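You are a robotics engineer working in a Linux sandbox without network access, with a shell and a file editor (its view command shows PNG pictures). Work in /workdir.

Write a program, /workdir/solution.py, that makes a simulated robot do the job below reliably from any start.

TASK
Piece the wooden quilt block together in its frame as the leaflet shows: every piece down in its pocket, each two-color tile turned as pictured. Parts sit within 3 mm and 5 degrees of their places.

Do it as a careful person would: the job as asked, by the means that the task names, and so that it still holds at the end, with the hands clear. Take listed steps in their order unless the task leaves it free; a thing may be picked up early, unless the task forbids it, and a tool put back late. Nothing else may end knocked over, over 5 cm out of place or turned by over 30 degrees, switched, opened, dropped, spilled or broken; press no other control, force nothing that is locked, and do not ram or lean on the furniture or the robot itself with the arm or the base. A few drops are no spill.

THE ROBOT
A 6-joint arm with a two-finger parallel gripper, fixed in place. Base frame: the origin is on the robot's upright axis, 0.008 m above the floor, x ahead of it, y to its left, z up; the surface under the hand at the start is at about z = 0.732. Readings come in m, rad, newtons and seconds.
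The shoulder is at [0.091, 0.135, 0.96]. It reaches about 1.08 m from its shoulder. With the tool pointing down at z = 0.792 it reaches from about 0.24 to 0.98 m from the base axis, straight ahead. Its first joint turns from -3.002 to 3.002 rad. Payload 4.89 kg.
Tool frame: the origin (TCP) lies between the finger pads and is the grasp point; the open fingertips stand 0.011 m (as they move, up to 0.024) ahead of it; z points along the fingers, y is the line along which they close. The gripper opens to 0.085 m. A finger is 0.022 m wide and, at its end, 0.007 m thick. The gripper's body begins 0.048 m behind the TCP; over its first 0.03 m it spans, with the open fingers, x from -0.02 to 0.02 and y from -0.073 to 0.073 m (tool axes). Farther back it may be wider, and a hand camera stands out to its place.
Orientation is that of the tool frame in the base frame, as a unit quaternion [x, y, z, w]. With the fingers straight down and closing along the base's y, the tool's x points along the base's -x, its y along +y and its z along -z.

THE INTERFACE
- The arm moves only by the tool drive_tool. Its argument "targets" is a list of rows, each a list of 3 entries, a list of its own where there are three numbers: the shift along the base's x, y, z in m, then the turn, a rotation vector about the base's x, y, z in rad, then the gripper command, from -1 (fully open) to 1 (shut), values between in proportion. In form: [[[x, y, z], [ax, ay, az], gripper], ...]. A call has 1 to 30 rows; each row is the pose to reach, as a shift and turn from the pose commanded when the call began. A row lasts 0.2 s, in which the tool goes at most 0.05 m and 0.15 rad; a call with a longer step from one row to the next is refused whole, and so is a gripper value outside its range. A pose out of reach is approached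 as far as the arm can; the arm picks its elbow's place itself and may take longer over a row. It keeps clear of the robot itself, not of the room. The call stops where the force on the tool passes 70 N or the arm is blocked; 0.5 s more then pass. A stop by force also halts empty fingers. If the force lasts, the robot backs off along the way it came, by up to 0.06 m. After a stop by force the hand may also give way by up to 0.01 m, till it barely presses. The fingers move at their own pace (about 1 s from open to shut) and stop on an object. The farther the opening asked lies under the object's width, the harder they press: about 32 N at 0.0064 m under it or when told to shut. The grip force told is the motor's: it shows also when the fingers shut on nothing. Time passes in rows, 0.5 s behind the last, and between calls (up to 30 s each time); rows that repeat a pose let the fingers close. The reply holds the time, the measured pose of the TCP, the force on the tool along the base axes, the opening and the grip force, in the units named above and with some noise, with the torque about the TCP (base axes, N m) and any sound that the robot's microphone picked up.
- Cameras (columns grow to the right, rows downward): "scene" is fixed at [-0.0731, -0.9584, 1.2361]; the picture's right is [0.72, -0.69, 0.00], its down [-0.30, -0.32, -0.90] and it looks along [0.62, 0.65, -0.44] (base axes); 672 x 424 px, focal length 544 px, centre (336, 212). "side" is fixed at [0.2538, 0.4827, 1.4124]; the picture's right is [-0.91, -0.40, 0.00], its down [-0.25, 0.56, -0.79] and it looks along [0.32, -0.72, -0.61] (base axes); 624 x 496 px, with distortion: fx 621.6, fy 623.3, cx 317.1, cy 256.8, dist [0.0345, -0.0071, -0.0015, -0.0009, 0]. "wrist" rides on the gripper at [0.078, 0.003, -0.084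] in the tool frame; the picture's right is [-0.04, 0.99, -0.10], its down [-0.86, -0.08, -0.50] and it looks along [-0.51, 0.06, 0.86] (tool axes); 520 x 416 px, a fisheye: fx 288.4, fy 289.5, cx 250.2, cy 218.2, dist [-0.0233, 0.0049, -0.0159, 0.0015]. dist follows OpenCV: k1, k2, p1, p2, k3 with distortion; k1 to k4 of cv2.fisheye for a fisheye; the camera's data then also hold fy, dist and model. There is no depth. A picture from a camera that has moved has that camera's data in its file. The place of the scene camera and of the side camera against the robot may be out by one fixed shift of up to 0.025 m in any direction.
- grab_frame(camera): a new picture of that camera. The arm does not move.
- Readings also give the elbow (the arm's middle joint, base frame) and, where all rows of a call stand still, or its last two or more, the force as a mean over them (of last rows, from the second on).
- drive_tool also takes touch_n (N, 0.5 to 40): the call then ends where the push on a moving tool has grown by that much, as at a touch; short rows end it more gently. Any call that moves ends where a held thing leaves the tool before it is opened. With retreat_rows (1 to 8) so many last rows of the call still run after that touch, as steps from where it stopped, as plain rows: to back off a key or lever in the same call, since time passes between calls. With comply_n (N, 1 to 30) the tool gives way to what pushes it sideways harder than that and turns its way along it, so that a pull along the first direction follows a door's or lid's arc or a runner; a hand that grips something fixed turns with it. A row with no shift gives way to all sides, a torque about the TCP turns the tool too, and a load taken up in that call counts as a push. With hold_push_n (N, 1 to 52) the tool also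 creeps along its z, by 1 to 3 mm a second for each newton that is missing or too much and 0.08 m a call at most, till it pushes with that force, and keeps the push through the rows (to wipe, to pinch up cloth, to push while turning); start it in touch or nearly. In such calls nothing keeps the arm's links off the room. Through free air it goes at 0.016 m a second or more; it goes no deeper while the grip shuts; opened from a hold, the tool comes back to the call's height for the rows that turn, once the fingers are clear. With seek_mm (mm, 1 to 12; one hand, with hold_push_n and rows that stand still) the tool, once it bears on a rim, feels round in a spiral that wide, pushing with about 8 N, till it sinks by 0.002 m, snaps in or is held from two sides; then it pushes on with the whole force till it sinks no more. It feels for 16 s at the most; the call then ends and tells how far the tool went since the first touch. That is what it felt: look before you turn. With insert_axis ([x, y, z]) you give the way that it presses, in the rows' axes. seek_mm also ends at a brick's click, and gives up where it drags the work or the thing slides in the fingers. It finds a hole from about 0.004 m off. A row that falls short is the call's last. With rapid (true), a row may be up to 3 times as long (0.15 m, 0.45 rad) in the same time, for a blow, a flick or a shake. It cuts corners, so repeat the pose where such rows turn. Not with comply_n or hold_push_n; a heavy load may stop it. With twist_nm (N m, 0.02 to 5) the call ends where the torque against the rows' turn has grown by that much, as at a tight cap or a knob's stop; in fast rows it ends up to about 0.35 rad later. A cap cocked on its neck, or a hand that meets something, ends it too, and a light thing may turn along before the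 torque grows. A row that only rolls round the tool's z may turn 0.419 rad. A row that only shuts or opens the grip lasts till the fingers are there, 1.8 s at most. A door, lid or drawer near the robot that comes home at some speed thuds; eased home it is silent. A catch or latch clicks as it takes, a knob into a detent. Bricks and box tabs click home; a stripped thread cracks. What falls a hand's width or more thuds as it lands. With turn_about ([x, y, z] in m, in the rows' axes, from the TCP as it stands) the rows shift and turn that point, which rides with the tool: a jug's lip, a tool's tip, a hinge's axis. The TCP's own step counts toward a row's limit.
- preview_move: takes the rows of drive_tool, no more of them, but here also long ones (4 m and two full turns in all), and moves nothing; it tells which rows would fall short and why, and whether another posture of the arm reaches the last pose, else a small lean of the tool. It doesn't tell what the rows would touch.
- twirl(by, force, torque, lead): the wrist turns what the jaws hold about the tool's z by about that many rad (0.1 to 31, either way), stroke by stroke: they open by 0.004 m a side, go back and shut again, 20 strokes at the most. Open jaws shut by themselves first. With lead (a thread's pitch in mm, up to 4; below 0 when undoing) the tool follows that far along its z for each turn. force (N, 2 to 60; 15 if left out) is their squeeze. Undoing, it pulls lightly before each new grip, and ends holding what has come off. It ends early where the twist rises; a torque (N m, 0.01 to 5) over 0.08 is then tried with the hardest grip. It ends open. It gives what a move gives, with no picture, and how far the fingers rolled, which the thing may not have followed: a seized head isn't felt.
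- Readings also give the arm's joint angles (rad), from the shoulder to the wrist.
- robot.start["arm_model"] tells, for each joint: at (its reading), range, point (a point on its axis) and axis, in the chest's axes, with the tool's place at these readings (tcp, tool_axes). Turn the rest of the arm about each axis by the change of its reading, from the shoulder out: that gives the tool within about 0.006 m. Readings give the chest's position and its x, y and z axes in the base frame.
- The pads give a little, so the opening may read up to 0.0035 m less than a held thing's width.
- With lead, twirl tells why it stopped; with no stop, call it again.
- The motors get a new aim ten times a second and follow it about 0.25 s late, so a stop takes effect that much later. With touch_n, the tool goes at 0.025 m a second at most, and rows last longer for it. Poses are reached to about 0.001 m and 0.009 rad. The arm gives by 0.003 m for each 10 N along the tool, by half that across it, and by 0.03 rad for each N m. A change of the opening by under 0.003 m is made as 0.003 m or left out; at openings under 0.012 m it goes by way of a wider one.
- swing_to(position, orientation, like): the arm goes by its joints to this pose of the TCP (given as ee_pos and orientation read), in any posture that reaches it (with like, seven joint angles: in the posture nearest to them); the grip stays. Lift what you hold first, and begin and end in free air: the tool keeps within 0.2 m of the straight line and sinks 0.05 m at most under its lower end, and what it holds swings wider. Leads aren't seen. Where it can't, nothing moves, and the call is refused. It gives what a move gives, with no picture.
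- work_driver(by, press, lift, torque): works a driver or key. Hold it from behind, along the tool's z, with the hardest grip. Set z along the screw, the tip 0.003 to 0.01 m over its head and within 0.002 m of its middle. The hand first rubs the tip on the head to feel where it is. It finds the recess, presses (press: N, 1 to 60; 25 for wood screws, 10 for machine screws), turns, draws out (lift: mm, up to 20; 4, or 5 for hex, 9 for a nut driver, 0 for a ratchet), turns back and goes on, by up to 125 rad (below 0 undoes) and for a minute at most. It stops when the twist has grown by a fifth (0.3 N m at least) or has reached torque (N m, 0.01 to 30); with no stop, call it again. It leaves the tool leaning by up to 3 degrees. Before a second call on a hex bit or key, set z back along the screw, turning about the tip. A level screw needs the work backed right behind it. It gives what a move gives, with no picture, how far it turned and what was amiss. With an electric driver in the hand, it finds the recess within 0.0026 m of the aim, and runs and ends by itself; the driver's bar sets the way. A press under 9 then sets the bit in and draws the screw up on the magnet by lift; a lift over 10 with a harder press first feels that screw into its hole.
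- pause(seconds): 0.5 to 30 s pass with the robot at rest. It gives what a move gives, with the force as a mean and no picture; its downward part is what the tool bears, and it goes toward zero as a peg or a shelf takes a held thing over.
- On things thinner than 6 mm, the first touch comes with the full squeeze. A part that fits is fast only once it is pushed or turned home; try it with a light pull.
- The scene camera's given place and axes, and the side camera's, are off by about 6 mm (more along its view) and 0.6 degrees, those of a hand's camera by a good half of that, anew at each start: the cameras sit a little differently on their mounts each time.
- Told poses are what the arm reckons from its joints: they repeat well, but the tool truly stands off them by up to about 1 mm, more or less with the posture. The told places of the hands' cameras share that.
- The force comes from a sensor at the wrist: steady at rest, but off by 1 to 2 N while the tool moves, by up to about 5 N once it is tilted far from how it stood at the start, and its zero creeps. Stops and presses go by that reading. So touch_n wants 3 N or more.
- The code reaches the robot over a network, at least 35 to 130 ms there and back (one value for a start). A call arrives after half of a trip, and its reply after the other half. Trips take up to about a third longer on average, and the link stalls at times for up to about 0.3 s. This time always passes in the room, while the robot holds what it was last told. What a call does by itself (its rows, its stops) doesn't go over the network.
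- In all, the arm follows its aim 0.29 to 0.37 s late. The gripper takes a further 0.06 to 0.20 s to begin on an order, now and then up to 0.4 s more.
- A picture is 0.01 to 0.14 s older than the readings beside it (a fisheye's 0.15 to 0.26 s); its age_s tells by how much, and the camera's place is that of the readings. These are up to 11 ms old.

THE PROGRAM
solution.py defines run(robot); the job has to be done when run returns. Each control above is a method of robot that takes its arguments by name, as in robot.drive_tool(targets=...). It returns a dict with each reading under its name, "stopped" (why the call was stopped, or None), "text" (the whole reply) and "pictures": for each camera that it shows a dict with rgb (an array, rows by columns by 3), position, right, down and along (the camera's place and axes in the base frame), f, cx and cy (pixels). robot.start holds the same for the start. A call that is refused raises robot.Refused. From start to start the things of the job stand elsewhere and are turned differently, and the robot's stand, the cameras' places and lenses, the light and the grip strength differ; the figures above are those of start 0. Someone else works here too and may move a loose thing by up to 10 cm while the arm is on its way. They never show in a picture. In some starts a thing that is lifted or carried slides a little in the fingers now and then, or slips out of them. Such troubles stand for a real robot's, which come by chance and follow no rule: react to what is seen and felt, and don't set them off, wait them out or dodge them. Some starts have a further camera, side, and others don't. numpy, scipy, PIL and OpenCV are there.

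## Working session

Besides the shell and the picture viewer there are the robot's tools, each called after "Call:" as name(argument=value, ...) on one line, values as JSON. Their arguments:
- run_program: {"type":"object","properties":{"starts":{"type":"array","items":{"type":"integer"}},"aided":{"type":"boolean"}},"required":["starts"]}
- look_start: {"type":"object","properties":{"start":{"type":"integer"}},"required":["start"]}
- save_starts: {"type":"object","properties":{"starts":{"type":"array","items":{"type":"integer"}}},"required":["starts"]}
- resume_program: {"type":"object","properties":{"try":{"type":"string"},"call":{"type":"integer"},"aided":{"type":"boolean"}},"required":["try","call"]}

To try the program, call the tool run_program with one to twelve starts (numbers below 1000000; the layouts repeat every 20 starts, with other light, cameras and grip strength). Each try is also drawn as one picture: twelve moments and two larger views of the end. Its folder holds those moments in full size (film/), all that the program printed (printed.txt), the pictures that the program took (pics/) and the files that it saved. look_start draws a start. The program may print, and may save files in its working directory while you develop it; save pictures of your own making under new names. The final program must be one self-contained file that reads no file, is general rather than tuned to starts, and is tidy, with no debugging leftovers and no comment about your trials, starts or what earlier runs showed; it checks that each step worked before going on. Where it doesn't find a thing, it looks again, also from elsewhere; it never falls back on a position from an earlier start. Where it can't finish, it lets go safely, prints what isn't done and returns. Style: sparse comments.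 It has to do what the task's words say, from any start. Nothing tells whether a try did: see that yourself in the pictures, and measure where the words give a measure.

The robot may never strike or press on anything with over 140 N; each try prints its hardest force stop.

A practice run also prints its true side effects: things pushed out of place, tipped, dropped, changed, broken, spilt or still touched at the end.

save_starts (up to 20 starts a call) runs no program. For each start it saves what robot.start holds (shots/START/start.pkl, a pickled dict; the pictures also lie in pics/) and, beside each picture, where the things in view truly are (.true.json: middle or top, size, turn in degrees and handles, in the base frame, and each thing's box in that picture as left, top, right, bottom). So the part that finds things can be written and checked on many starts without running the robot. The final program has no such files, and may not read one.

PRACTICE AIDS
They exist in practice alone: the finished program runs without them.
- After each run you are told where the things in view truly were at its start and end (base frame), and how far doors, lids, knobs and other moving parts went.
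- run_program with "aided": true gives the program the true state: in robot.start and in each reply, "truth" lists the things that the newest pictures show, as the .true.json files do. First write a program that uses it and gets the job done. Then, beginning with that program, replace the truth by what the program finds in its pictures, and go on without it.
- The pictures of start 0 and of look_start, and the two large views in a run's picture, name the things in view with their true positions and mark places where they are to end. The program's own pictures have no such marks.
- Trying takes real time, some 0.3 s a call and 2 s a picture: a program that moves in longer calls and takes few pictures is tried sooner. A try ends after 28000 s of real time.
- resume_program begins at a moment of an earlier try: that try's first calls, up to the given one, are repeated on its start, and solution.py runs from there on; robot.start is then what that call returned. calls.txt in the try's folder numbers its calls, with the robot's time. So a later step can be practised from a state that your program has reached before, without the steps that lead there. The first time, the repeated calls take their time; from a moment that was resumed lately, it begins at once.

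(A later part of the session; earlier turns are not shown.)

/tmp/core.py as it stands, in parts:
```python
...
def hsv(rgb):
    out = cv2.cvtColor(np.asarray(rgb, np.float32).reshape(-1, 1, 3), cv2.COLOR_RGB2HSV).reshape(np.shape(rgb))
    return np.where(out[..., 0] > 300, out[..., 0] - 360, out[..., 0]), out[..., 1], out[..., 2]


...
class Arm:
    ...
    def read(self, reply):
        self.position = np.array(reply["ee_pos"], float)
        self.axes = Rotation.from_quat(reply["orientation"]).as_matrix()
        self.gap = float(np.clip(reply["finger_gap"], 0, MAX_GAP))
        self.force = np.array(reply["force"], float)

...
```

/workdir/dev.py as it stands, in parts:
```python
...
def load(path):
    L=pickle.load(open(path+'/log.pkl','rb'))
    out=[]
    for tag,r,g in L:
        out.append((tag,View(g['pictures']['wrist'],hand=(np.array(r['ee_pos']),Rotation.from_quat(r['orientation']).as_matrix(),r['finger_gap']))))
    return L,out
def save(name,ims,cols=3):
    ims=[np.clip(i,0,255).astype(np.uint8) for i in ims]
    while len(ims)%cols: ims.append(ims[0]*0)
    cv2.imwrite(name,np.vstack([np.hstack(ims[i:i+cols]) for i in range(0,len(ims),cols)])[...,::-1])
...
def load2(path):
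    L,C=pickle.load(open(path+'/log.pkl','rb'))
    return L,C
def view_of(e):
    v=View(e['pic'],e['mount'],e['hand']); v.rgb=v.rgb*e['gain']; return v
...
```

```bash
cd /workdir && sed -n 345,680p src/f_job.py; cat src/z_dev.py
```

```text
    # Handling

    def best_grasp(self, piece):
        options = self.grasps(piece)
        if not options:
            self.loose.remove(piece)
            raise Trouble(f"the {NAMES[piece.kind]} is out of reach")
        return options[0]

    def look_at(self, piece):
        """Looks at a piece from aside of its grasp. Returns the view and the piece as it lies now."""
        axes = pointing(yaw_and_lean(self.best_grasp(piece).axes)[0])
        above = np.append(piece.centre[:2], max(self.frame.top, piece.summit()) + TRAVEL + 0.01) - 0.015 * axes[:, 0]
        _, body = self.arm.hand_points(MAX_GAP)
        middle = self.frame.beside((-0.05, 0, 0))
        spot = min((above + aside * axes[:, 1] for aside in (-0.06, 0.06)), key=lambda p: np.linalg.norm(p - middle)
                   + (not within_reach(p, axes)) + (self.leaflet_room(body, [(p, axes)]) < 0.008))
        while self.leaflet_room(body, [(spot, axes)]) < 0.008:
            spot = spot - 0.005 * self.leaflet.axes[:, 0]
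        self.arm.grip = -1.0
        self.travel(spot, axes)
        view = self.arm.look()
        piece.quality = 0.3
        shown = [p for p in self.observe(view) if p.kind == piece.kind and piece.distance(p.centre) < 0.012]
        self.loose = [p for p in self.loose if p is not piece]
        again = min(shown, key=lambda p: np.linalg.norm(p.centre - piece.centre), default=None)
        note('pick', piece.kind, piece.centre, again and 1000 * (again.centre - piece.centre), again and again.quality)
        if again is None:
            raise Trouble(f"the {NAMES[piece.kind]} is not where it was")
        return view, again

    def pick(self, piece):
        arm, name = self.arm, NAMES[piece.kind]
        aside, piece = self.look_at(piece)
        others = [p for p in self.loose + self.seats() if p is not piece and p.distance(piece.centre) < 0.12]
        grasp = self.best_grasp(piece)
        for _ in range(3):
            self.failures.append(grasp)
            arm.grip = float(1 - 2 * grasp.opening / MAX_GAP)
            self.travel(*grasp.back(0.06))
            if arm.feel(grasp.back(0.035), grasp.back(0.035), force=6):
                raise Trouble(f"the hand met something above the {name}")
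            self.loose.remove(piece)
            piece = gauge_piece([aside, arm.look()], piece, self.frame, others + [self.frame.box()])
            note('  exact z', 1000 * (piece.centre[2] + piece.half[2] - self.frame.top), 'tilt', np.degrees(piece.tilt()), piece.quality, 'yaw', np.degrees(yaw_and_lean(grasp.axes)[0]), 'swing', swing_of(grasp.held), 'risk', grasp.risk, 'cost', grasp.cost)
            if piece.quality < 0.5:
                raise Trouble(f"the {name} looks different from close by")
            self.loose.append(piece)
            planned = self.failures.pop()
            grasp = min(self.grasps(piece), key=lambda g: g.cost + min(10 * g.unlike(planned), 0.7), default=None)
            if grasp is None:
                raise Trouble(f"the {name} is out of reach")
            if grasp.unlike(planned) < 0.025:
                break
            self.rise()
        else:
            raise Trouble(f"the {name} offers no clear grasp")
        self.failures.append(grasp)
        arm.grip = float(1 - 2 * grasp.opening / MAX_GAP)
        if arm.feel(grasp.back(0.022), grasp.back(0.022), grasp.back(0), force=5, stride=0.0035):
            if arm.distance_to(grasp.back(0)) > 0.0035:
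                raise Trouble(f"the fingers met something beside the {name}")
            arm.move((arm.position - 0.0015 * arm.axes[:, 2], grasp.axes))
        arm.set_gap(0)
        note('  gap', 1000 * arm.gap, 1000 * grasp.width, 'off', 1000 * (arm.position - grasp.position), arm.force)
        if not -0.005 < arm.gap - grasp.width < 0.002:
            arm.set_gap(max(grasp.opening, arm.gap + 0.004))
            raise Trouble(f"the fingers did not close on the {name}")
        self.failures.pop()
        self.loose.remove(piece)
        self.held = self.gripped = between_pads(in_hand(piece, *arm.pose))

    def holding(self):
        return self.held is not None and self.arm.gap > 2 * self.held.half.min() - 0.006

    def track_held(self, view, doubt):
        """Measures how the piece sits between the pads: as gripped or lower, unless the picture clearly says otherwise."""
        held, pose = self.gripped, self.arm.pose
        ahead, across, downward = np.eye(3)[np.abs(held.axes).argmax(1)]
        sliding = np.concatenate([np.where(downward, 0.004, 0.0002), np.full(3, 1e-5)])
        free = np.concatenate([np.where(across, 0.0003, 0.004), np.where(across, 0.08, 1e-5)])
        # A block's top lies in the hand's shadow, so its colour is read on the side toward the camera.
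        face = np.sign(held.axes[0]) * ahead if held.kind == "orange" else UP
        guesses = [in_room(held.posed(held.centre + sunk * UP, held.axes), *pose) for sunk in (0, 0.004, 0.008)]
        best = max((fit_piece([view], guess, sliding, (6, 4, 3), face=face) for guess in guesses),
                   key=lambda p: p.quality + 5 * p.centre[2])
        q0 = best.quality
        wanted = max(best.quality + (0.12 if doubt else 0.3), 0.7)
        for swing, x, z in itertools.product((0, -0.15, 0.15, -0.35, 0.35), (0, -0.006, 0.006), (0, 0.005)):
            if wanted > 0.92:
                break
            pads, turn = (tip_reach(self.arm.gap) - 0.005) * UP, rot([0, swing, 0])
            guess = held.posed(pads + turn @ (held.centre + (x, 0, z) - pads), turn @ held.axes)
            fit = fit_piece([view], in_room(guess, *pose), free, (9, 6, 4, 3, 2), face=face)
            if fit.quality > wanted:
                best, wanted = fit, fit.quality + 0.03
        self.held = in_hand(best, *pose)
        note('  held', 1000 * (self.held.centre - held.centre), np.degrees(swing_of(self.held) - swing_of(held)), q0, best.quality)
        if best.quality < 0.35:
            self.held = held
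            raise Trouble(f"the {NAMES[held.kind]} cannot be made out in the fingers")
        return best

    def measure(self, doubt=False):
        """Frame and held piece from one picture, so that the camera's own errors cancel between them."""
        view = self.arm.look()
        piece = self.track_held(view, doubt)
        self.track_frame(view, [Box(piece.centre, piece.axes, piece.half + 0.001)])

    def place(self, key, turns, lean):
        """Dips a corner of the piece into the pocket, slides it to the pocket's corner, levels it and lowers it."""
        arm, scale = self.arm, self.frame.scale
        (middle, half), depth = scale * np.array(POCKETS[key]), scale * POCKET_DEPTH
        slopes = np.minimum(0.0028 / half, 0.21)
        last = np.arange(2) == np.argmax(half)
        corner = np.array([1 if key[0] < 0 else -1, 1 if key[1] > 0 else -1])

        def pose_at(height, shift=0.0, tilt=0):
            pitch, roll = corner * np.maximum(tilt * slopes, (lean, 0))
            tilts = [rot([0, pitch, 0]), rot([-roll, 0, 0])]
            axes = self.frame.axes @ np.matmul(*(tilts if last[0] else tilts[::-1]))
            rim = self.frame.beside([*(middle + corner * (half + shift)), 0])
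            centre = rim + axes @ [*(-corner * half), scale * THICK / 2 + height]
            return pose_for(self.held, centre, axes @ rot_z(turns * np.pi / 2))

        note('place', key, turns, np.degrees(lean), np.degrees(yaw_and_lean(pose_at(0)[1])[0]))
        self.carry(*pose_at(0.02))
        self.measure()
        for margin, dip in ((0.0015, -0.003), (0.0021, -0.004), (0.0026, -0.005), (0.003, -0.005)):
            away, against = -margin - PLAY, margin - PLAY
            hover = arm.aim[0][2] - pose_at(0)[0][2]
            if arm.feel(pose_at(hover), pose_at(0.005, away, 1), pose_at(0.005, away, 1), force=6):
                raise Trouble("something is in the way above the pocket")
            self.measure(doubt=margin > 0.002)
            sunk = max(self.held.centre[2] - self.gripped.centre[2], 0)
            s1 = arm.feel(pose_at(0.002, away, 1), pose_at(dip - sunk, away, 1), force=4, stride=0.0015)
            dip = arm.aim[0][2] - pose_at(0, away, 1)[0][2] + 0.0004
            s2 = arm.feel(pose_at(dip, away, 1), pose_at(dip, against, 1), pose_at(dip, against, 1),
                     pose_at(dip, against, last), pose_at(dip, against), force=10, stride=0.0015)
            f2 = arm.force
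            s3 = arm.feel(pose_at(dip - 0.001), pose_at(-depth - sunk - 0.0025), force=5, stride=0.0015)
            short = arm.position[2] - pose_at(-depth)[0][2]
            note('  insert', 1000 * margin, s1, s2, s3, 'dip', 1000 * dip, 'end', 1000 * (arm.position - pose_at(-depth)[0]), f2, arm.force)
            if short < 0.003 or self.seated(arm.look(), key):
                return self.release()
            arm.move((arm.aim[0] + 0.005 * UP, arm.aim[1]), pose_at(0.008), stride=0.004)
        raise Trouble(f"the {NAMES[self.held.kind]} does not go into its pocket")

    def release(self):
        piece = in_room(self.held, *self.arm.pose)
        self.arm.set_gap(2 * np.abs(self.held.axes[1]) @ self.held.half + 0.006)
        self.held = None
        self.rise()
        return piece

    def seated(self, view, key):
        """Whether the view shows the right piece down in this pocket and turned right; None if it cannot tell."""
        wanted = self.seat(key)
        others = [self.seat(k) for k in self.filled if k != key] + [self.frame.box()]
        others += [p for p in self.loose if p.centre[2] > wanted.centre[2] + 0.01]
        share = colour_share(view, wanted, others)
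        if share is None or view.sees(wanted.corners()[1::2], others).mean() < 0.7:
            return None
        piece = fit_piece([view], wanted, (0.0004, 0.0004, 0.004, 0.1, 0.1, 0.03), (7, 4, 3, 2), others)
        rise = (piece.corners() - wanted.corners())[:, 2]
        aside = np.abs(wanted.local(piece.centre)[:2]).max()
        note('  seated', key, 1000 * (piece.centre - wanted.centre), 1000 * rise.max(), share, piece.quality)
        if piece.quality < 0.6:
            return None if share > 0.85 else False
        return bool(abs(rise.mean()) < 0.0028 and rise.max() < 0.0055 and aside < 0.002)

    def press(self, key):
        """Presses lightly on the piece in a pocket with shut fingers. Tells whether it is all the way down."""
        arm, seat = self.arm, self.seat(key)
        top = seat.world(seat.half * UP)
        tips, body = arm.hand_points(0)
        yaws = sorted((0, np.pi / 2, -np.pi / 2), key=lambda yaw: abs(yaw - yaw_and_lean(arm.axes)[0]))
        for lean, yaw in itertools.product(np.radians((0, 4, 8, 12, 16)), yaws):
            axes = self.frame.axes @ pointing(yaw, (0, -lean, 0))
            position = np.append((top - tip_reach(0) * axes[:, 2])[:2], top[2] - (tips @ axes[2]).min())
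            if self.leaflet_room(body, [(position, axes)]) > 0.004:
                break
        above, near, beyond = ((position - back * axes[:, 2], axes) for back in (0.04, 0.011, -0.005))
        arm.grip = 1.0
        self.travel(*above)
        touched = arm.feel(near, near, *path([near, beyond], 0.0015), force=4)
        proud = arm.position[2] - position[2]
        note('  press', key, touched, 1000 * proud, np.degrees(lean), np.degrees(yaw))
        self.rise()
        return touched and proud < 0.0025

    def set_aside(self):
        """Puts the held piece down on a free spot beside the frame, as level as the hand can."""
        frame, held = self.frame, self.held
        axes = frame.axes @ DOWN @ rot([0, -np.clip(swing_of(held), -0.45, 0.45), 0])
        outline = in_room(held, np.zeros(3), axes).skin()
        points = np.concatenate([outline, np.concatenate(self.arm.hand_points(self.arm.gap + 0.01)) @ axes.T])
        spots = [frame.beside((x, side * y, frame.foot - frame.top - outline[:, 2].min()))
                 for x in (-0.07, -0.035, 0, 0.035) for side in (-1, 1) for y in np.arange(0.17, 0.3, 0.02)]

        def merit(spot):
            room = min(0.025, *(box.distance(spot + points).min() for box in self.loose + [frame.box(), self.leaflet]))
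            return room - 0.02 * np.linalg.norm(spot - self.arm.position) + within_reach(spot, axes)
        spot = max(spots, key=merit)
        note('set aside', spot, merit(spot))
        self.carry(spot, axes)
        if not self.arm.feel((spot + UP * 0.008, axes), force=4):
            self.arm.feel((spot - UP * 0.012, axes), force=4, stride=0.0015)
        self.loose.append(self.release().upright())

    def step(self, kind):
        if self.held is None:
            self.pick(self.choose(kind))
        placement = self.placement(self.held, self.open_pockets(kind)) if self.held.kind == kind else None
        if placement is None:
            return self.set_aside()
        key = placement[1]
        self.place(*placement[1:])
        view = self.arm.look()
        self.track_frame(view, [self.seat(key)])
        if self.seated(view, key) is False or not self.press(key):
            raise Trouble(f"the {NAMES[kind]} may not sit right")
        self.filled[key] = self.plan[key]

    def inspect(self):
        """Checks every pocket from above, and by touch where that is news, for the right piece lying all the way down."""
        verdicts, views = {key: [] for key in self.plan}, []
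        self.arm.grip = -1.0
        for offset in ((-0.04, 0, 0.12), (0.03, -0.05, 0.12), (0.03, 0.05, 0.12)):
            views.append(self.look_from(offset))
            self.track_frame(views[-1])
            for key in self.plan:
                verdicts[key].append(self.seated(views[-1], key))
        for key, votes in verdicts.items():
            if votes.count(True) + (key in self.filled) <= votes.count(False):
                self.filled.pop(key, None)
            elif key not in self.filled and self.press(key):
                self.filled[key] = self.plan[key]
        self.arm.grip = -1.0
        note('inspect', len(self.filled), ' '.join(''.join('?' if v is None else 'ny'[v] for v in vs) for vs in verdicts.values()))
        self.loose = [p for p in self.loose if all(seat.distance(p.centre) > 0 for seat in self.seats())]
        return views

    def recover(self):
        """Gets clear after a step went wrong, and finds out how things lie now."""
        arm = self.arm
        arm.follow([arm.aim] * 4)
        if not self.holding():
            self.held = None
        self.rise()
        if self.held is not None:
            try:
                return self.track_frame(arm.look(), [in_room(self.held, *arm.pose)])
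            except Trouble:
                return self.refind_frame()
        arm.grip = -1.0
        self.travel(arm.position * [1, 1, 0] + (-0.02, 0, self.frame.top + 0.14), DOWN)
        here = arm.look()
        self.refind_frame()
        self.observe(here)
        for view in self.inspect():
            if any(self.unaccounted(kind) > 0 for kind in self.order):
                self.observe(view)
        if any(self.unaccounted(kind) > 0 for kind in self.order):
            self.survey(self.order)

    def prepare(self):
        for attempts_left in (2, 1, 0):
            try:
                self.read_leaflet(self.calibrate_camera(self.locate_frame()))
                return self.survey(self.order)
            except Trouble as trouble:
                if not attempts_left:
                    raise
                print(f"Looking again: {trouble}")

    def assemble(self):
        self.prepare()
        setbacks, upset = 0, False
        for _ in range(6 * len(POCKETS)):
            try:
                if upset:
                    self.recover()
                    if self.held is not None and setbacks % 2 == 0:
                        self.set_aside()
                    upset = False
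                kind = next((kind for kind in self.order if self.missing(kind)), None)
                if kind is not None:
                    self.step(kind)
                    setbacks = 0
                    continue
                self.inspect()
                if not any(self.missing(kind) for kind in self.order):
                    return
            except Lost as lost:
                note('LOST', lost)
                self.order.remove(lost.args[0])
            except Trouble as trouble:
                print(f"Trying again: {trouble}")
                note('TROUBLE', trouble)
                setbacks, upset = setbacks + 1, True
                if setbacks > 8:
                    raise
        raise Trouble("too many attempts")

    def withdraw(self):
        """Puts down what is still in the hand and takes the hand clear of the work."""
        arm = self.arm
        if self.holding():
            try:
                self.set_aside()
            except Trouble:
                arm.feel((arm.position * [1, 1, 0] + UP * self.frame.top, arm.aim[1]), force=4, stride=0.003)
                self.release()
        if self.frame is not None:
            self.held = None
            self.rise()
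            self.travel(self.frame.beside((-0.06, 0, 0.2)), DOWN)

    def report(self):
        left = [f"{len(self.missing(kind))} x {name}" for kind, name in NAMES.items() if self.missing(kind)]
        if not self.plan:
            print("Not done: no piece has been placed.")
        else:
            print(f"Not done: still to be placed are {', '.join(left)}." if left else "The quilt block is complete.")


def run(robot):
    job = Job(robot)
    for stage in (job.assemble, job.withdraw):
        try:
            stage()
        except Trouble as trouble:
            print(f"Stopped: {trouble}")
    job.report()


import pickle, time, traceback
np.set_printoptions(precision=3, suppress=True, linewidth=200)
_DROP = 0.27
_LOG = []
_CALLS = []
_T = [0, 0]
def note(*a):
    f = lambda x: '%.2f' % x if isinstance(x, (float, np.floating)) else np.array2string(x, precision=2 if np.abs(x).max() > 1.5 else 3) if isinstance(x, np.ndarray) else str(x)
    with open('notes.txt', 'a') as fh:
        fh.write('%4.0f c%d v%d ' % (_T[0], _T[1], len(_LOG) - 1) + ' '.join(map(f, a)) + '\n')
_run = run
_JOB = []
_init = Job.__init__
def _init2(self, robot):
    _JOB.append(self); _init(self, robot)
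Job.__init__ = _init2
class _Spy:
    def __init__(self, r):
        self.r = r; self.start = r.start; self.Refused = r.Refused; self.last = r.start
        self.rng = np.random.default_rng(int(np.sum(r.start['pictures']['wrist']['rgb'], dtype=np.int64)))
    def drive_tool(self, **k):
        j = _JOB[-1]; rows = k['targets']
        if _DROP and j.held and len(rows) > 6 and k.get('touch_n') in (None, 6) and self.rng.random() < (_DROP if 'touch_n' not in k else _DROP / 4):
            r = int(self.rng.integers(2, len(rows) - 1)); g = 1 - 2 * (j.arm.gap + 0.004) / MAX_GAP
            rows = [[a, b, g if i >= r - 1 else c] for i, (a, b, c) in enumerate(rows[:r + 2])]
            self.r.drive_tool(targets=rows); _T[1] += 2
            o = dict(self.r.drive_tool(targets=[[[0, 0, 0.02], [0, 0, 0], g]] * 2 + [[[0, 0, 0.02], [0, 0, 0], 1]]), stopped='INJECTED the held thing left the tool')
            note('    stop:', o['stopped'], r)
            return o
        o = self.r.drive_tool(**k); self.last = o; _T[0] = o['clock']; _T[1] += 1
        _CALLS.append((_T[1], k, {a: b for a, b in o.items() if a not in ('pictures', 'truth')}))
        extra = [l for l in o['text'].split('\n') if 'sound' in l or 'heard' in l or 'thud' in l]
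        if o['stopped'] or extra: note('    stop:', o['stopped'], extra, o['force'])
        return o
    def grab_frame(self, camera):
        o = self.r.grab_frame(camera=camera); _T[1] += 1
        j = _JOB[-1]; d = lambda p: p and (p.kind, p.centre, p.axes, p.scale, p.quality)
        _LOG.append(dict(pic=o['pictures'][camera], truth=o.get('truth'), hand=(*j.arm.pose, j.arm.gap), mount=j.arm.mount, gain=j.arm.gain,
                         frame=j.frame and j.frame.pose, held=d(j.held), gripped=d(j.gripped), bounds=j.bounds, order=j.order, loose=[d(p) for p in j.loose], filled=set(j.filled), plan=dict(j.plan),
                         leaflet=j.leaflet and (j.leaflet.centre, j.leaflet.axes, j.leaflet.half)))
        return o
def run(robot):
    t = time.time()
    try:
        _run(_Spy(robot))
    except Exception:
        note('CRASH', traceback.format_exc()); raise
    finally:
        note('END', len(_JOB[-1].filled), 'real', time.time() - t, 'cpu', time.process_time())
        pickle.dump((_LOG, _CALLS), open('log.pkl', 'wb'))
```

```bash
cd /workdir && cat src/c_frame.py; cat dev.py; cat ed.py; cat n.sh; cat stat.sh; cat t21.py
```

```text
def pocket_table():
    """Pockets by (i, j), i counting away from the robot and j to its left: middle and half size."""
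    middle = {-2: -BORDER, -1: -PITCH, 0: 0.0, 1: PITCH, 2: BORDER}
    sizes = {key: (TILE, TILE) for key in itertools.product((-1, 0, 1), repeat=2)}
    sizes.update({key: (BAR, BAR) for key in itertools.product((-2, 2), repeat=2)})
    sizes.update({(-2, 0): (BAR, STRIP), (2, 0): (BAR, STRIP), (0, -2): (STRIP, BAR), (0, 2): (STRIP, BAR)})
    return {(i, j): (np.array([middle[i], middle[j]]), np.array(size) / 2) for (i, j), size in sizes.items()}


POCKETS = pocket_table()


def frame_edges():
    """Short stretches of the frame's top edges: middles, half spans, sides that drop off, and owners."""
    outlines = [(key, middle, half + PLAY, -1) for key, (middle, half) in POCKETS.items()]
    outlines.append((None, np.zeros(2), np.full(2, FRAME_HALF), 1))
    points, spans, drops, owners = [], [], [], []
    for key, middle, half, outward in outlines:
        for axis, side in itertools.product((0, 1), (-1, 1)):
            across, along = np.eye(3)[axis], np.eye(3)[1 - axis]
            length = half[1 - axis] - 0.002
            count = max(3, int(round(length / 0.004)))
            for t in (2 * np.arange(count) + 1) / count - 1:
                points.append(np.append(middle, 0) + side * half[axis] * across + t * length * along)
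                spans.append(along * length / count)
                drops.append(side * outward * across)
                owners.append(key)
    return np.array(points), np.array(spans), np.array(drops), owners


EDGE_POINTS, EDGE_SPANS, EDGE_DROPS, EDGE_OWNERS = frame_edges()


class Frame:
    """The frame's top face; pose holds x, y, z, yaw and the scale of the set."""

    def __init__(self, pose):
        self.pose = np.array(pose, float)
        self.centre, self.yaw, self.scale = self.pose[:3], self.pose[3], self.pose[4]
        self.axes = rot_z(self.yaw)
        self.top = self.pose[2]
        self.foot = self.top - THICK * self.scale

    def world(self, points):
        return self.scale * np.asarray(points) @ self.axes.T + self.centre

    def beside(self, offset):
        return self.centre + self.axes @ np.asarray(offset, float)

    def box(self):
        return Box(self.world([0, 0, -THICK / 2]), self.axes, self.scale * np.array([FRAME_HALF, FRAME_HALF, THICK / 2]))

    def seat(self, key, kind, turns):
        """A piece of this kind as it lies down in the pocket."""
        centre = self.world(np.append(POCKETS[key][0], THICK / 2 - POCKET_DEPTH))
        return Piece(kind, centre, self.axes @ rot_z(turns * np.pi / 2), self.scale)


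def find_frame(view, near=None):
    """Matches the frame's lattice against the picture laid flat, anywhere or close to `near`: (score, frame)."""
    if near is None:
        step, scales, yaws = 0.003, np.arange(0.88, 1.13, 0.06), np.radians(np.arange(-44, 45, 4))
        grid = level_grid((0.0, -0.95), (1.15, 0.75), BENCH_Z + 1.5 * THICK, step)
    else:
        step, scales, yaws = 0.002, near.scale * np.arange(0.955, 1.05, 0.015), near.yaw + np.radians([-1.5, 0, 1.5])
        grid = level_grid(near.centre - 0.2, near.centre + 0.2, near.top, step)
    seen = view.sees(grid)
    flat = view.sample(view.project(grid), cv2.GaussianBlur(view.rgb, (0, 0), 0.8))
    red, green, blue = np.moveaxis(flat + 4, -1, 0)
    brown = np.clip((red / green - 1.1) / 0.25, 0, 1) * (red > blue) * np.clip((150 - red) / 40, 0, 1)
    brown = np.where(seen, brown, 0.4).astype(np.float32)
    ridge = np.log(red) - cv2.GaussianBlur(np.log(red), (0, 0), 0.009 / step)
    ridge = (np.clip(ridge / 0.2, -1, 1) * seen).astype(np.float32)
    radius = int((0.21 if near is None else 0.18) / step)
    patch = level_grid((-radius * step,) * 2, ((radius + 0.5) * step,) * 2, 0, step)
    best = (-np.inf, None)
    for scale, yaw in itertools.product(scales, yaws):
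        x, y = np.moveaxis((patch @ rot_z(yaw))[..., :2] / scale, -1, 0)
        out = np.maximum(np.abs(x), np.abs(y)) - FRAME_HALF
        depth = np.max([np.minimum(h[0] - np.abs(x - m[0]), h[1] - np.abs(y - m[1])) for m, h in POCKETS.values()], 0)
        ribs, ring, rims = (out < 0) & (depth < 0), (out > 0.003) & (out < 0.018), (depth > 0) & (depth < 0.008)
        score = sum(cv2.matchTemplate(image, np.float32(ribs / ribs.sum() - other / other.sum()), cv2.TM_CCORR)
                    for image, other in ((brown, ring), (ridge, rims)))
        i, j = np.unravel_index(np.argmax(score), score.shape)
        if score[i, j] > best[0]:
            best = (score[i, j], Frame([*grid[i + radius, j + radius], yaw, scale]))
    return best


class FrameMarks:
    """Where the visible edges of the frame, and of the pieces in it, lie in a view."""

    def __init__(self, view, frame, reach, filled=(), others=()):
        seats = [frame.seat(key, *filled[key]) for key in filled]
        points, drops = frame.world(EDGE_POINTS), EDGE_DROPS @ frame.axes.T
        inner = np.array([key is not None for key in EDGE_OWNERS])
        use = np.array([key not in filled for key in EDGE_OWNERS]) & ((unit(view.eye - points) * drops).sum(-1) < -0.01)
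        use[use] = view.sees(points[use], [*seats, *others])
        self.view, self.sought = view, use.sum()
        parts = [(np.zeros((0, 3)), np.zeros((0, 2)), np.zeros((0, 2)))]
        if use.any():
            spans = frame.scale * EDGE_SPANS[use] @ frame.axes.T
            pixels, normals, contrast = trace_edges(view, points[use], spans, drops[use], reach, darker=inner[use])
            parts.append([column[contrast > 1] for column in (EDGE_POINTS[use], pixels, normals)])
        for seat in seats:
            marks = PieceMarks(view, seat, reach + 1, [box for box in [*seats, *others, frame.box()]
                                                       if box is not seat and box.distance(seat.centre) < 0.1])
            if marks.count:
                # Pieces have play in their pockets; short normals make their errors count for less.
                local = (seat.world(marks.points) - frame.centre) @ frame.axes / frame.scale
                parts.append([column[marks.found & ~marks.crease] for column in (local, marks.pixels, 0.4 * marks.normals)])
                self.sought += np.sum(~marks.crease)
        self.points, self.pixels, self.normals = (np.concatenate(column) for column in zip(*parts))

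    def errors(self, frame):
        return ((self.view.project(frame.world(self.points)) - self.pixels) * self.normals).sum(-1)

    def share(self, frame):
        return np.sum(np.abs(self.errors(frame)) < 0.8) / max(self.sought, 1)


def fit_frame(view, frame, spread, reaches, filled=(), others=()):
    """Refines the frame in one view. Returns it with the share of its edges that were found in place."""
    prior = frame.pose
    for reach in reaches:
        marks = FrameMarks(view, frame, reach, filled, others)
        if len(marks.points) < 8:
            return frame, 0.0
        frame = Frame(robust_fit(lambda x: marks.errors(Frame(x)), frame.pose, prior, spread, 0.2 * reach))
    return frame, marks.share(frame)


def calibrate(views, frame):
    """Fits the frame and the hand camera's mount to views from several sides: (frame, mount, shares in place)."""
    def residuals(x):
        for view in views:
            view.remount(x[5:11])
        return np.concatenate([m.errors(Frame(x[:5])) for m in marks]) + x[11]

    marks = []
    for view in views:
        alone, _ = fit_frame(view, find_frame(view, frame)[1], (0.02, 0.02, 0.02, 0.1, 1e-4), (6, 4, 3))
        marks.append(FrameMarks(view, alone, 3))
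    x = prior = np.concatenate([frame.pose, np.zeros(7)])
    spread = np.array([0.05, 0.05, 0.05, 0.2, 0.2] + [0.001] * 3 + [0.002] * 3 + [0.5])
    for softness in (8, 2):
        x = robust_fit(residuals, x, prior, 4 * spread, softness, rounds=3)
    for reach in (3, 2, 2):
        marks = [FrameMarks(view, Frame(x[:5]), reach) for view in views]
        x = robust_fit(residuals, x, prior, spread, 0.2 * reach)
    residuals(x)
    frame = Frame(x[:5])
    return frame, x[5:11], [m.share(frame) for m in marks]


import glob,pickle,time,sys
src=''.join(open(f).read() for f in sorted(glob.glob('/workdir/src/[a-y]_*.py')))
open('/tmp/core.py','w').write(src)
sys.path.insert(0,'/tmp')
import core
from core import *
np.set_printoptions(precision=4,suppress=True,linewidth=170)
def load(path):
    L=pickle.load(open(path+'/log.pkl','rb'))
    out=[]
    for tag,r,g in L:
        out.append((tag,View(g['pictures']['wrist'],hand=(np.array(r['ee_pos']),Rotation.from_quat(r['orientation']).as_matrix(),r['finger_gap']))))
    return L,out
def save(name,ims,cols=3):
    ims=[np.clip(i,0,255).astype(np.uint8) for i in ims]
    while len(ims)%cols: ims.append(ims[0]*0)
    cv2.imwrite(name,np.vstack([np.hstack(ims[i:i+cols]) for i in range(0,len(ims),cols)])[...,::-1])
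def draw(v,boxes,k=1.0,gain=1.2,labels=True):
    im=cv2.resize(np.clip(v.rgb*gain,0,255),None,fx=k,fy=k,interpolation=cv2.INTER_CUBIC).clip(0,255).astype(np.uint8)
    for p in boxes:
        for i,j in itertools.combinations(range(8),2):
            if np.abs(CORNERS[i]-CORNERS[j]).sum()==2:
                L=v.project(p.world((CORNERS[i]+np.linspace(0,1,9)[:,None]*(CORNERS[j]-CORNERS[i]))*p.half))
                cv2.polylines(im,[np.int32(((L+.5)*k-.5)*16)],False,(255,0,255) if CORNERS[i][2]+CORNERS[j][2]==2 else (0,200,200),1,cv2.LINE_AA,4)
        if hasattr(p,'quality') and labels:
            c=v.project(p.world(p.half*[.6,.6,1]))*k; cv2.putText(im,'%s%.2f'%(p.kind[0],p.quality),tuple(np.int32(c)),0,.4,(255,255,255))
    return im
def load2(path):
    L,C=pickle.load(open(path+'/log.pkl','rb'))
    return L,C
def view_of(e):
    v=View(e['pic'],e['mount'],e['hand']); v.rgb=v.rgb*e['gain']; return v
def piece_of(t): return t and Piece(*t)
class FakeRobot:
    Refused=RuntimeError
def job_at(e):
    r=FakeRobot(); r.start=dict(ee_pos=e['hand'][0],orientation=Rotation.from_matrix(e['hand'][1]).as_quat(),finger_gap=e['hand'][2],force=[0,0,0],pictures=dict(wrist=e['pic']))
    j=Job(r); j.frame=Frame(e['frame']); j.plan=e['plan']; j.filled={k:j.plan[k] for k in e['filled']}; j.order=list(HUES)
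    j.loose=[piece_of(p) for p in e['loose']]; j.held=piece_of(e['held']); j.gripped=piece_of(e.get('gripped')) or j.held; j.leaflet=Box(*e['leaflet'])
    j.arm.mount=e['mount']; j.arm.gain=e['gain']
    ways = np.array([np.cross(j.leaflet.axes[:, 1], UP), j.leaflet.axes[:, 1], -j.leaflet.axes[:, 1]])
    j.bounds=e.get('bounds') or (ways,np.full(3,9.))
    return j
NOTES=[]
def fmt(x): return '%.2f' % x if isinstance(x, (float, np.floating)) else np.array2string(x, precision=2) if isinstance(x, np.ndarray) else str(x)
def quiet(*a): NOTES.append(a)
def loud(*a): print(' '.join(map(fmt,a)))
core.note=quiet
def sub(path, old, new, count=1):
    s=open(path).read()
    assert old in s, (path, old[:60])
    open(path,'w').write(s.replace(old,new,count))
def span(path, a, b, new):
    s=open(path).read()
    i=s.index(a); j=s.index(b,i) if b else len(s)
    open(path,'w').write(s[:i]+new+s[j:])
A,B,C,D,E,F,Z=['/workdir/src/'+n+'.py' for n in 'a_geom c_frame b_piece d_leaflet e_arm f_job z_dev'.split()]
grep -v "seated\|  frame \|stop: stopped in row .*changed" runs/$1/notes.txt | cut -c1-${2:-150}
# usage: stat.sh NNN
for d in runs/$1_start*; do
python - $d <<'PY'
import sys,re,numpy as np
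d=sys.argv[1]; T=open(d+'/notes.txt').read()
p=[float(x) for x in re.findall(r'press \(.*?\) \w+ (\S+)',T)]
e=[float(x.split()[2]) for x in re.findall(r'insert .*? end \[(.*?)\]',T)]
m=re.findall(r'insert (\S+) (\w+) (\w+) (\w+)',T)
h=[(float(a.split()[2]),float(q)) for a,q in re.findall(r'held \[(.*?)\] \S+ \S+ (\S+)',T)]
print(d[5:],'press %.1f..%.1f'%(min(p),max(p)),'end %.1f..%.1f'%(min(e),max(e)),'retries',sum(x[0]!='1.50' for x in m),'s1',sum(x[1]=='True' for x in m),'s2',sum(x[2]=='True' for x in m),'notouch',sum(x[3]=='False' for x in m),'sunk>2:',sum(z>2 for z,q in h),'minq',min(q for z,q in h),re.findall(r'inspect (.*)',T)[-1])
PY
done
from dev import *
import glob
patch = np.array([(0, y, z) for y in np.linspace(-0.013, 0.013, 18) for z in np.linspace(-0.011, 0.011, 18)])
D={}
for run in sorted(glob.glob('runs/00[789]_start*')):
    L,_=load2(run); n=int(next(l for l in open(run+'/notes.txt') if 'sheet' in l).split()[2][1:])
    fr=Frame(L[8]['frame']); vs=[view_of(e) for e in L[:n+1]]
    for v in vs[:8]: v.remount(L[8]['mount']); v.rgb=v.rgb*L[8]['gain']
    px=find_plan(vs[n],fr); sheet,a=locate_leaflet([vs[2]]+vs[6:],vs[n],px,fr)
    D[run]=[[v.colour_at(sheet.world(patch+(0,*ic)))*v.sees(sheet.world(patch+(0,*ic)))[:,None] for v in vs[7:]] for ic in STEP_ICONS]
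pickle.dump(D,open('/tmp/icons.pkl','wb'))
ims=[]
for run,d in D.items():
    ims.append(np.pad(cv2.resize(np.vstack([np.hstack([ic[k].reshape(18,18,3).transpose(1,0,2)[::-1,::-1] for ic in d]) for k in (0,1)]),None,fx=3,fy=3)*1.4,((4,4),(4,4),(0,0))))
    if run.endswith('31'):
        for ic in d:
            rgb=np.concatenate(ic); print({k:int(np.maximum(chroma_map(rgb,k)-12,0).sum()) for k in HUES})
save('/tmp/a.png',ims,5)
```

```bash
cd /workdir && ls runs | tr '\n' ' ' && cat > t22.py <<'E'
from dev import *
D=pickle.load(open('/tmp/icons.pkl','rb'))
ims=[]
for run,d in D.items():
    ims.append(np.pad(cv2.resize(np.vstack([np.hstack([ic[k].reshape(18,18,3).transpose(1,0,2)[::-1,::-1] for ic in d]) for k in (0,1)]),None,fx=3,fy=3)*1.4,((4,4),(4,4),(0,0))))
save('/tmp/a.png',ims,5)
L,_=load2('runs/009_start31')
vs=[view_of(e) for e in L[7:13]]
vs[0].rgb=vs[0].rgb*L[8]['gain']
save('/tmp/b.png',[v.rgb*1.3 for v in vs],3)
E
python t22.py
```

```text
002_start0 004_start12 004_start16 004_start19 004_start22 004_start3 004_start5 005_start1 006_start1 006_start19 006_start2 006_start7 007_start10 007_start2 007_start4 007_start6 007_start8 007_start9 008_start1 008_start11 008_start13 008_start14 008_start15 008_start17 008_start18 008_start7 009_start20 009_start23 009_start25 009_start28 009_start31 009_start32 009_start36 009_start39 
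```

View /tmp/a.png

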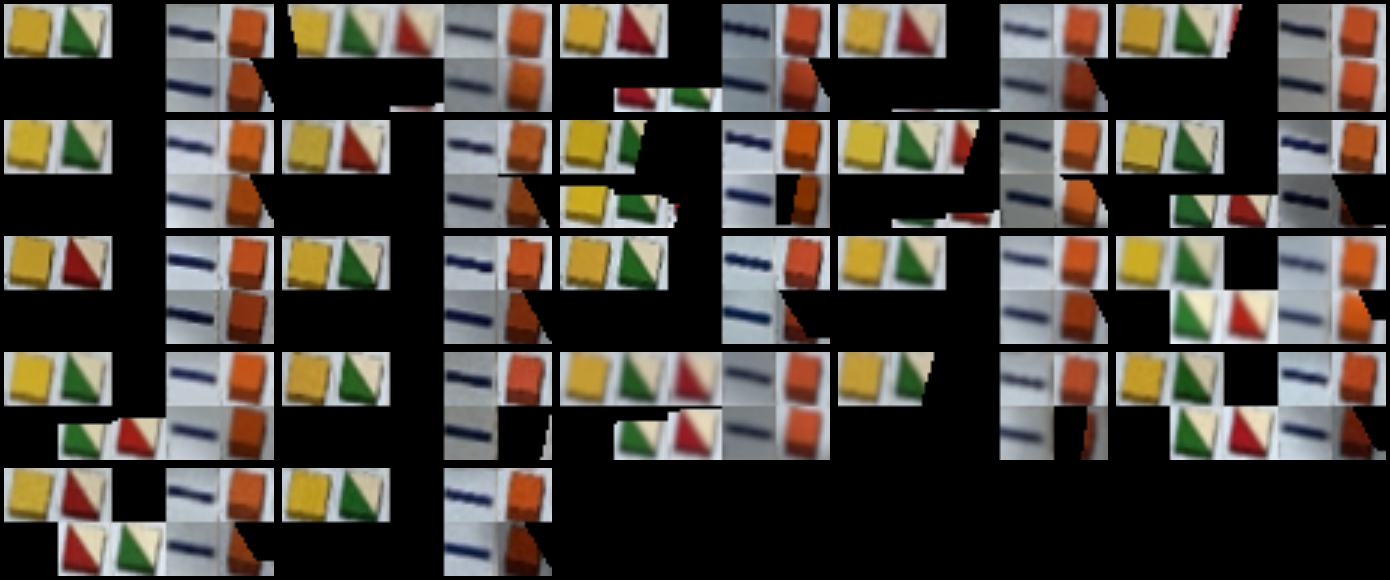

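View /tmp/b.png

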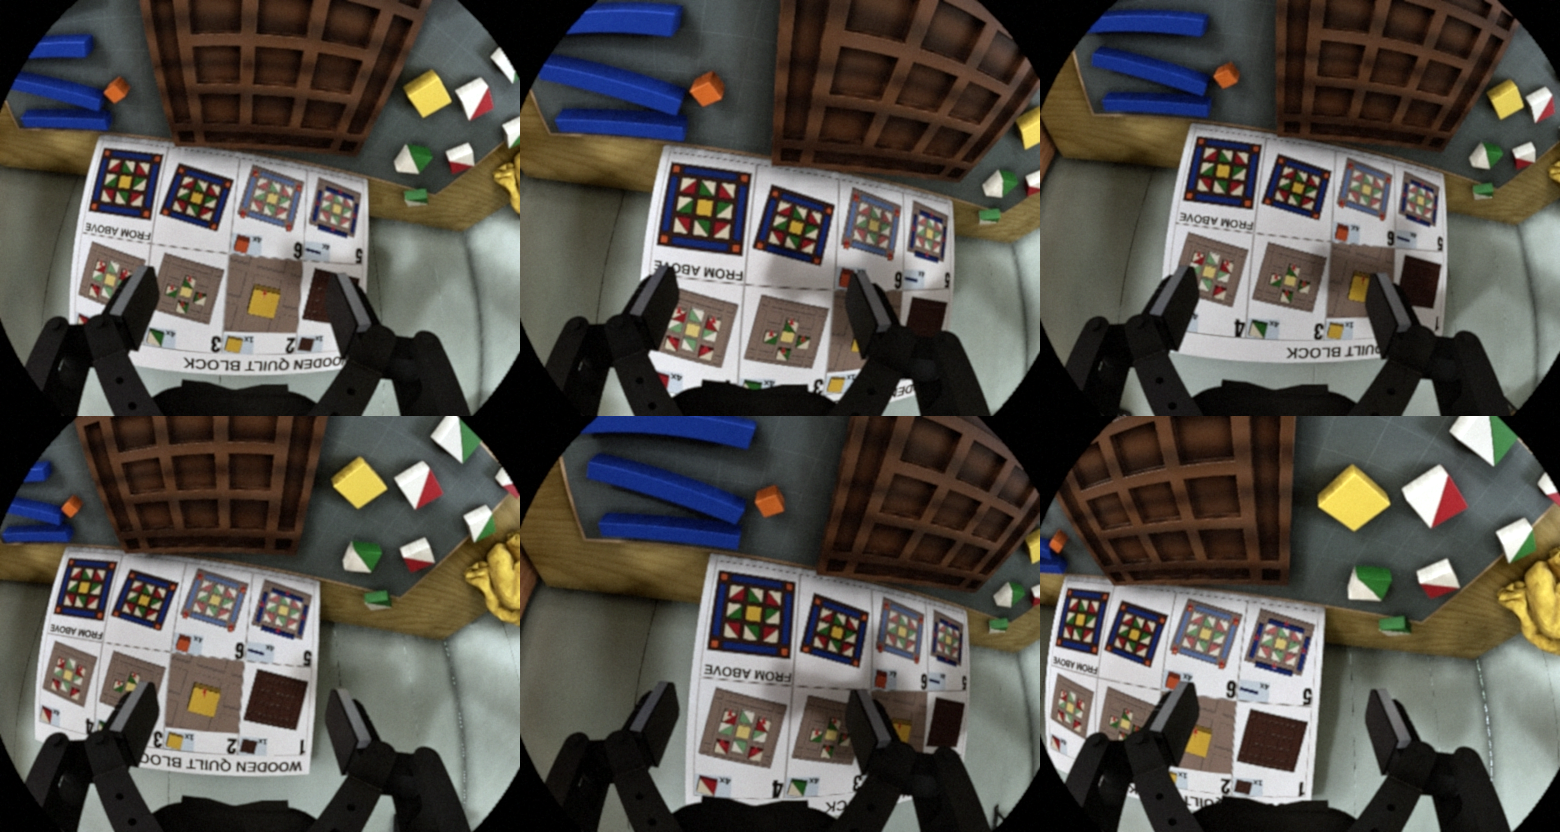

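```bash
cd /workdir && cat > t22.py <<'E'
from dev import *
D=pickle.load(open('/tmp/icons.pkl','rb'))
import collections
F=collections.defaultdict(list)
for run,d in D.items():
    T=open(run+'/notes.txt').read()
    order=['yellow','green','red','blue','orange'] if 'leaflet r0' in T else ['yellow','red','green','blue','orange']
    for k,ic in zip(order,d):
        for rgb in ic:
            if (rgb.sum(1)>0).all():
                im=rgb.reshape(18,18,3)
                rim=np.concatenate([im[0],im[-1],im[:,0],im[:,-1]])
                card=np.percentile(rim,65,axis=0)
                n=rgb/card
                ink=1-n.min(1)
                on=ink>0.6*ink.max()
                h,s,v=hsv(n[on].mean(0))
                F[k].append((h,s,v,on.mean(),ink.max()))
for k,f in F.items():
    f=np.array(f); print(k,len(f),f.min(0),np.median(f,0),f.max(0))
E
python t22.py
```

```text
yellow 21 [39.9175  0.6389  0.8689  0.5556  0.7776] [43.3859  0.7123  0.9038  0.5926  0.9261] [47.7421  0.7994  0.9659  0.6451  0.9846]
green 18 [105.5332   0.4075   0.3988   0.2994   0.8199] [112.9947   0.5048   0.4306   0.3364   0.931 ] [120.9062   0.5945   0.5123   0.3642   0.9801]
blue 44 [218.5948   0.1203   0.2864   0.1019   0.6859] [228.2709   0.3697   0.389    0.1235   0.9194] [235.3157   0.629    0.5641   0.1543   0.9931]
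orange 27 [11.911   0.6812  0.701   0.4907  0.8892] [17.5529  0.7622  0.7711  0.5432  0.9514] [22.5929  0.8857  0.8523  0.5802  0.9997]
red 10 [-2.6358  0.5674  0.5507  0.2778  0.8657] [3.8097 0.6926 0.6025 0.3302 0.9362] [9.2373 0.7731 0.6902 0.3765 0.989 ]
```

```bash
cd /workdir && cat > t23.py <<'E'
from dev import *
ims=[]
for s in (0,3,5,9,12,16):
    st=pickle.load(open(f'shots/{s}/start.pkl','rb'))
    ims.append(cv2.resize(np.asarray(st['pictures']['scene']['rgb']),(640,410)))
save('/tmp/a.png',ims,3)
E
python t23.py; cat drops.py; sh n.sh 009_start23 | grep -n -B6 -A3 "force" | head -40
```

```text
from dev import *
import sys,re
for run in sys.argv[1:]:
    L,C=load2('runs/'+run)
    for line in open(f'runs/{run}/notes.txt'):
        if 'left the tool' in line and 'stop:' in line:
            i=int(line.split()[2][1:])
            if i+2>=len(L): continue
            e=L[i+1]; j=job_at(e); kind=j.gripped.kind
            loc=lambda p:(1000*(np.array(p)-j.frame.centre)@j.frame.axes).round().astype(int).tolist()
            before=[t for x in L[max(i-4,0):i+1] for t in x['truth']]
            new=[t for x in L[i+1:i+3] for t in x['truth'] if t['name'].startswith(kind) and not any(np.linalg.norm(np.subtract(t['centre'],b['centre']))<.002 for b in before)]
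            print(run[4:],'v%d'%i,'INJ' if 'INJ' in line else 'real',kind,'hand',loc(e['hand'][0])[:2],'->',[(loc(t['centre']),t['tilt']) for t in new[:1]])
23-  96 c53 v21   gap 43.60 43.45 off [ 0.072 -0.315  0.216] [ 0.7  0.  -0.2]
24-  96 c53 v21 place (0, 0) 2 0.00 -7.25
25- 100 c55 v22   held [ 0.001  0.125 -0.141] 0.00 1.00 1.00
26- 102 c57 v23   held [-0.036  0.064 -0.329] 0.00 1.00 1.00
27- 110 c60 v23   insert 1.50 False False True dip -2.55 end [ 0.021 -0.099  0.7  ] [2.5 0.2 0.8] [ 0.1 -0.6  0.6]
28- 119 c65 v24   press (0, 0) True 0.74 0.00 0.00
29: 126 c67 v24     stop: stopped in row 15: the force on the tool passed its limit at 155 N (the readings are from after the stop); the commanded pose i
30: 126 c67 v24 TROUBLE a move stopped in row 15: the force on the tool passed its limit at 155 N (the readings are from after the stop); the commanded p
31- 132 c72 v26 refind 0.98 [ 0.647 -0.147  0.758 -0.126  0.988]
32- 138 c78 v29 inspect 1 nnn nnn nnn nnn yyy nnn ?nn nnn nnn nnn nnn ?nn ?nn nnn nnn ?nn nnn
33: 141 c79 v29     stop: stopped in row 14: the force on the tool passed its limit at 262 N (the readings are from after the stop); the commanded pose i
34: 141 c79 v29 TROUBLE a move stopped in row 14: the force on the tool passed its limit at 262 N (the readings are from after the stop); the commanded p
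35- 148 c84 v31 refind 0.98 [ 0.647 -0.147  0.758 -0.125  0.988]
36- 154 c90 v34 inspect 1 nnn nnn nnn nnn yyy nnn ?nn nnn nnn nnn nnn ?nn ?nn nnn nnn ?nn nnn
37: 157 c91 v34     stop: stopped in row 14: the force on the tool passed its limit at 202 N (the readings are from after the stop); the commanded pose i
38: 157 c91 v34 TROUBLE a move stopped in row 14: the force on the tool passed its limit at 202 N (the readings are from after the stop); the commanded p
39- 164 c96 v36 refind 0.98 [ 0.647 -0.147  0.758 -0.125  0.988]
40- 169 c102 v39 inspect 1 nnn nnn nnn nnn yyy nnn ?nn nnn nnn nnn nnn ?nn ?nn nnn nnn ?nn nnn
41: 173 c103 v39     stop: stopped in row 14: the force on the tool passed its limit at 147 N (the readings are from after the stop); the commanded pose 
42: 173 c103 v39 TROUBLE a move stopped in row 14: the force on the tool passed its limit at 147 N (the readings are from after the stop); the commanded 
43- 180 c108 v41 refind 0.98 [ 0.647 -0.147  0.758 -0.126  0.988]
44- 185 c114 v44 inspect 1 nnn nnn nnn nnn yyy nnn ?nn nnn nnn nnn nnn ?nn nnn nnn nnn ?nn nnn
45: 189 c115 v44     stop: stopped in row 14: the force on the tool passed its limit at 282 N (the readings are from after the stop); the commanded pose 
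46: 189 c115 v44 TROUBLE a move stopped in row 14: the force on the tool passed its limit at 282 N (the readings are from after the stop); the commanded 
47- 196 c120 v46 refind 0.98 [ 0.647 -0.147  0.758 -0.126  0.988]
48- 201 c126 v49 inspect 1 nnn nnn nnn nnn yyy nnn ?nn nnn nnn nnn nnn ?nn ?nn nnn nnn ?nn nnn
49: 204 c127 v49     stop: stopped in row 14: the force on the tool passed its limit at 137 N (the readings are from after the stop); the commanded pose 
50: 204 c127 v49 TROUBLE a move stopped in row 14: the force on the tool passed its limit at 137 N (the readings are from after the stop); the commanded 
51- 211 c132 v51 refind 0.98 [ 0.647 -0.147  0.758 -0.126  0.988]
52- 216 c138 v54 inspect 1 nnn nnn nnn nnn yyy nnn ?nn nnn nnn nnn nnn ?nn ?nn nnn nnn ?nn nnn
53: 220 c139 v54     stop: stopped in row 14: the force on the tool passed its limit at 274 N (the readings are from after the stop); the commanded pose 
54: 220 c139 v54 TROUBLE a move stopped in row 14: the force on the tool passed its limit at 274 N (the readings are from after the stop); the commanded 
55- 227 c144 v56 refind 0.98 [ 0.647 -0.147  0.758 -0.125  0.988]
56- 232 c150 v59 inspect 1 nnn nnn nnn nnn yyy nnn ?nn nnn nnn nnn nnn ?nn nnn nnn nnn ?nn nnn
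57: 236 c151 v59     stop: stopped in row 14: the force on the tool passed its limit at 259 N (the readings are from after the stop); the commanded pose 
58: 236 c151 v59 TROUBLE a move stopped in row 14: the force on the tool passed its limit at 259 N (the readings are from after the stop); the commanded 
59- 242 c156 v61 refind 0.98 [ 0.647 -0.147  0.758 -0.126  0.988]
60- 247 c162 v64 inspect 1 nnn nnn nnn nnn yyy nnn ?nn nnn nnn nnn nnn ?nn ?nn nnn nnn ?nn nnn
61: 251 c163 v64     stop: stopped in row 14: the force on the tool passed its limit at 206 N (the readings are from after the stop); the commanded pose 
62: 251 c163 v64 TROUBLE a move stopped in row 14: the force on the tool passed its limit at 206 N (the readings are from after the stop); the commanded 
```

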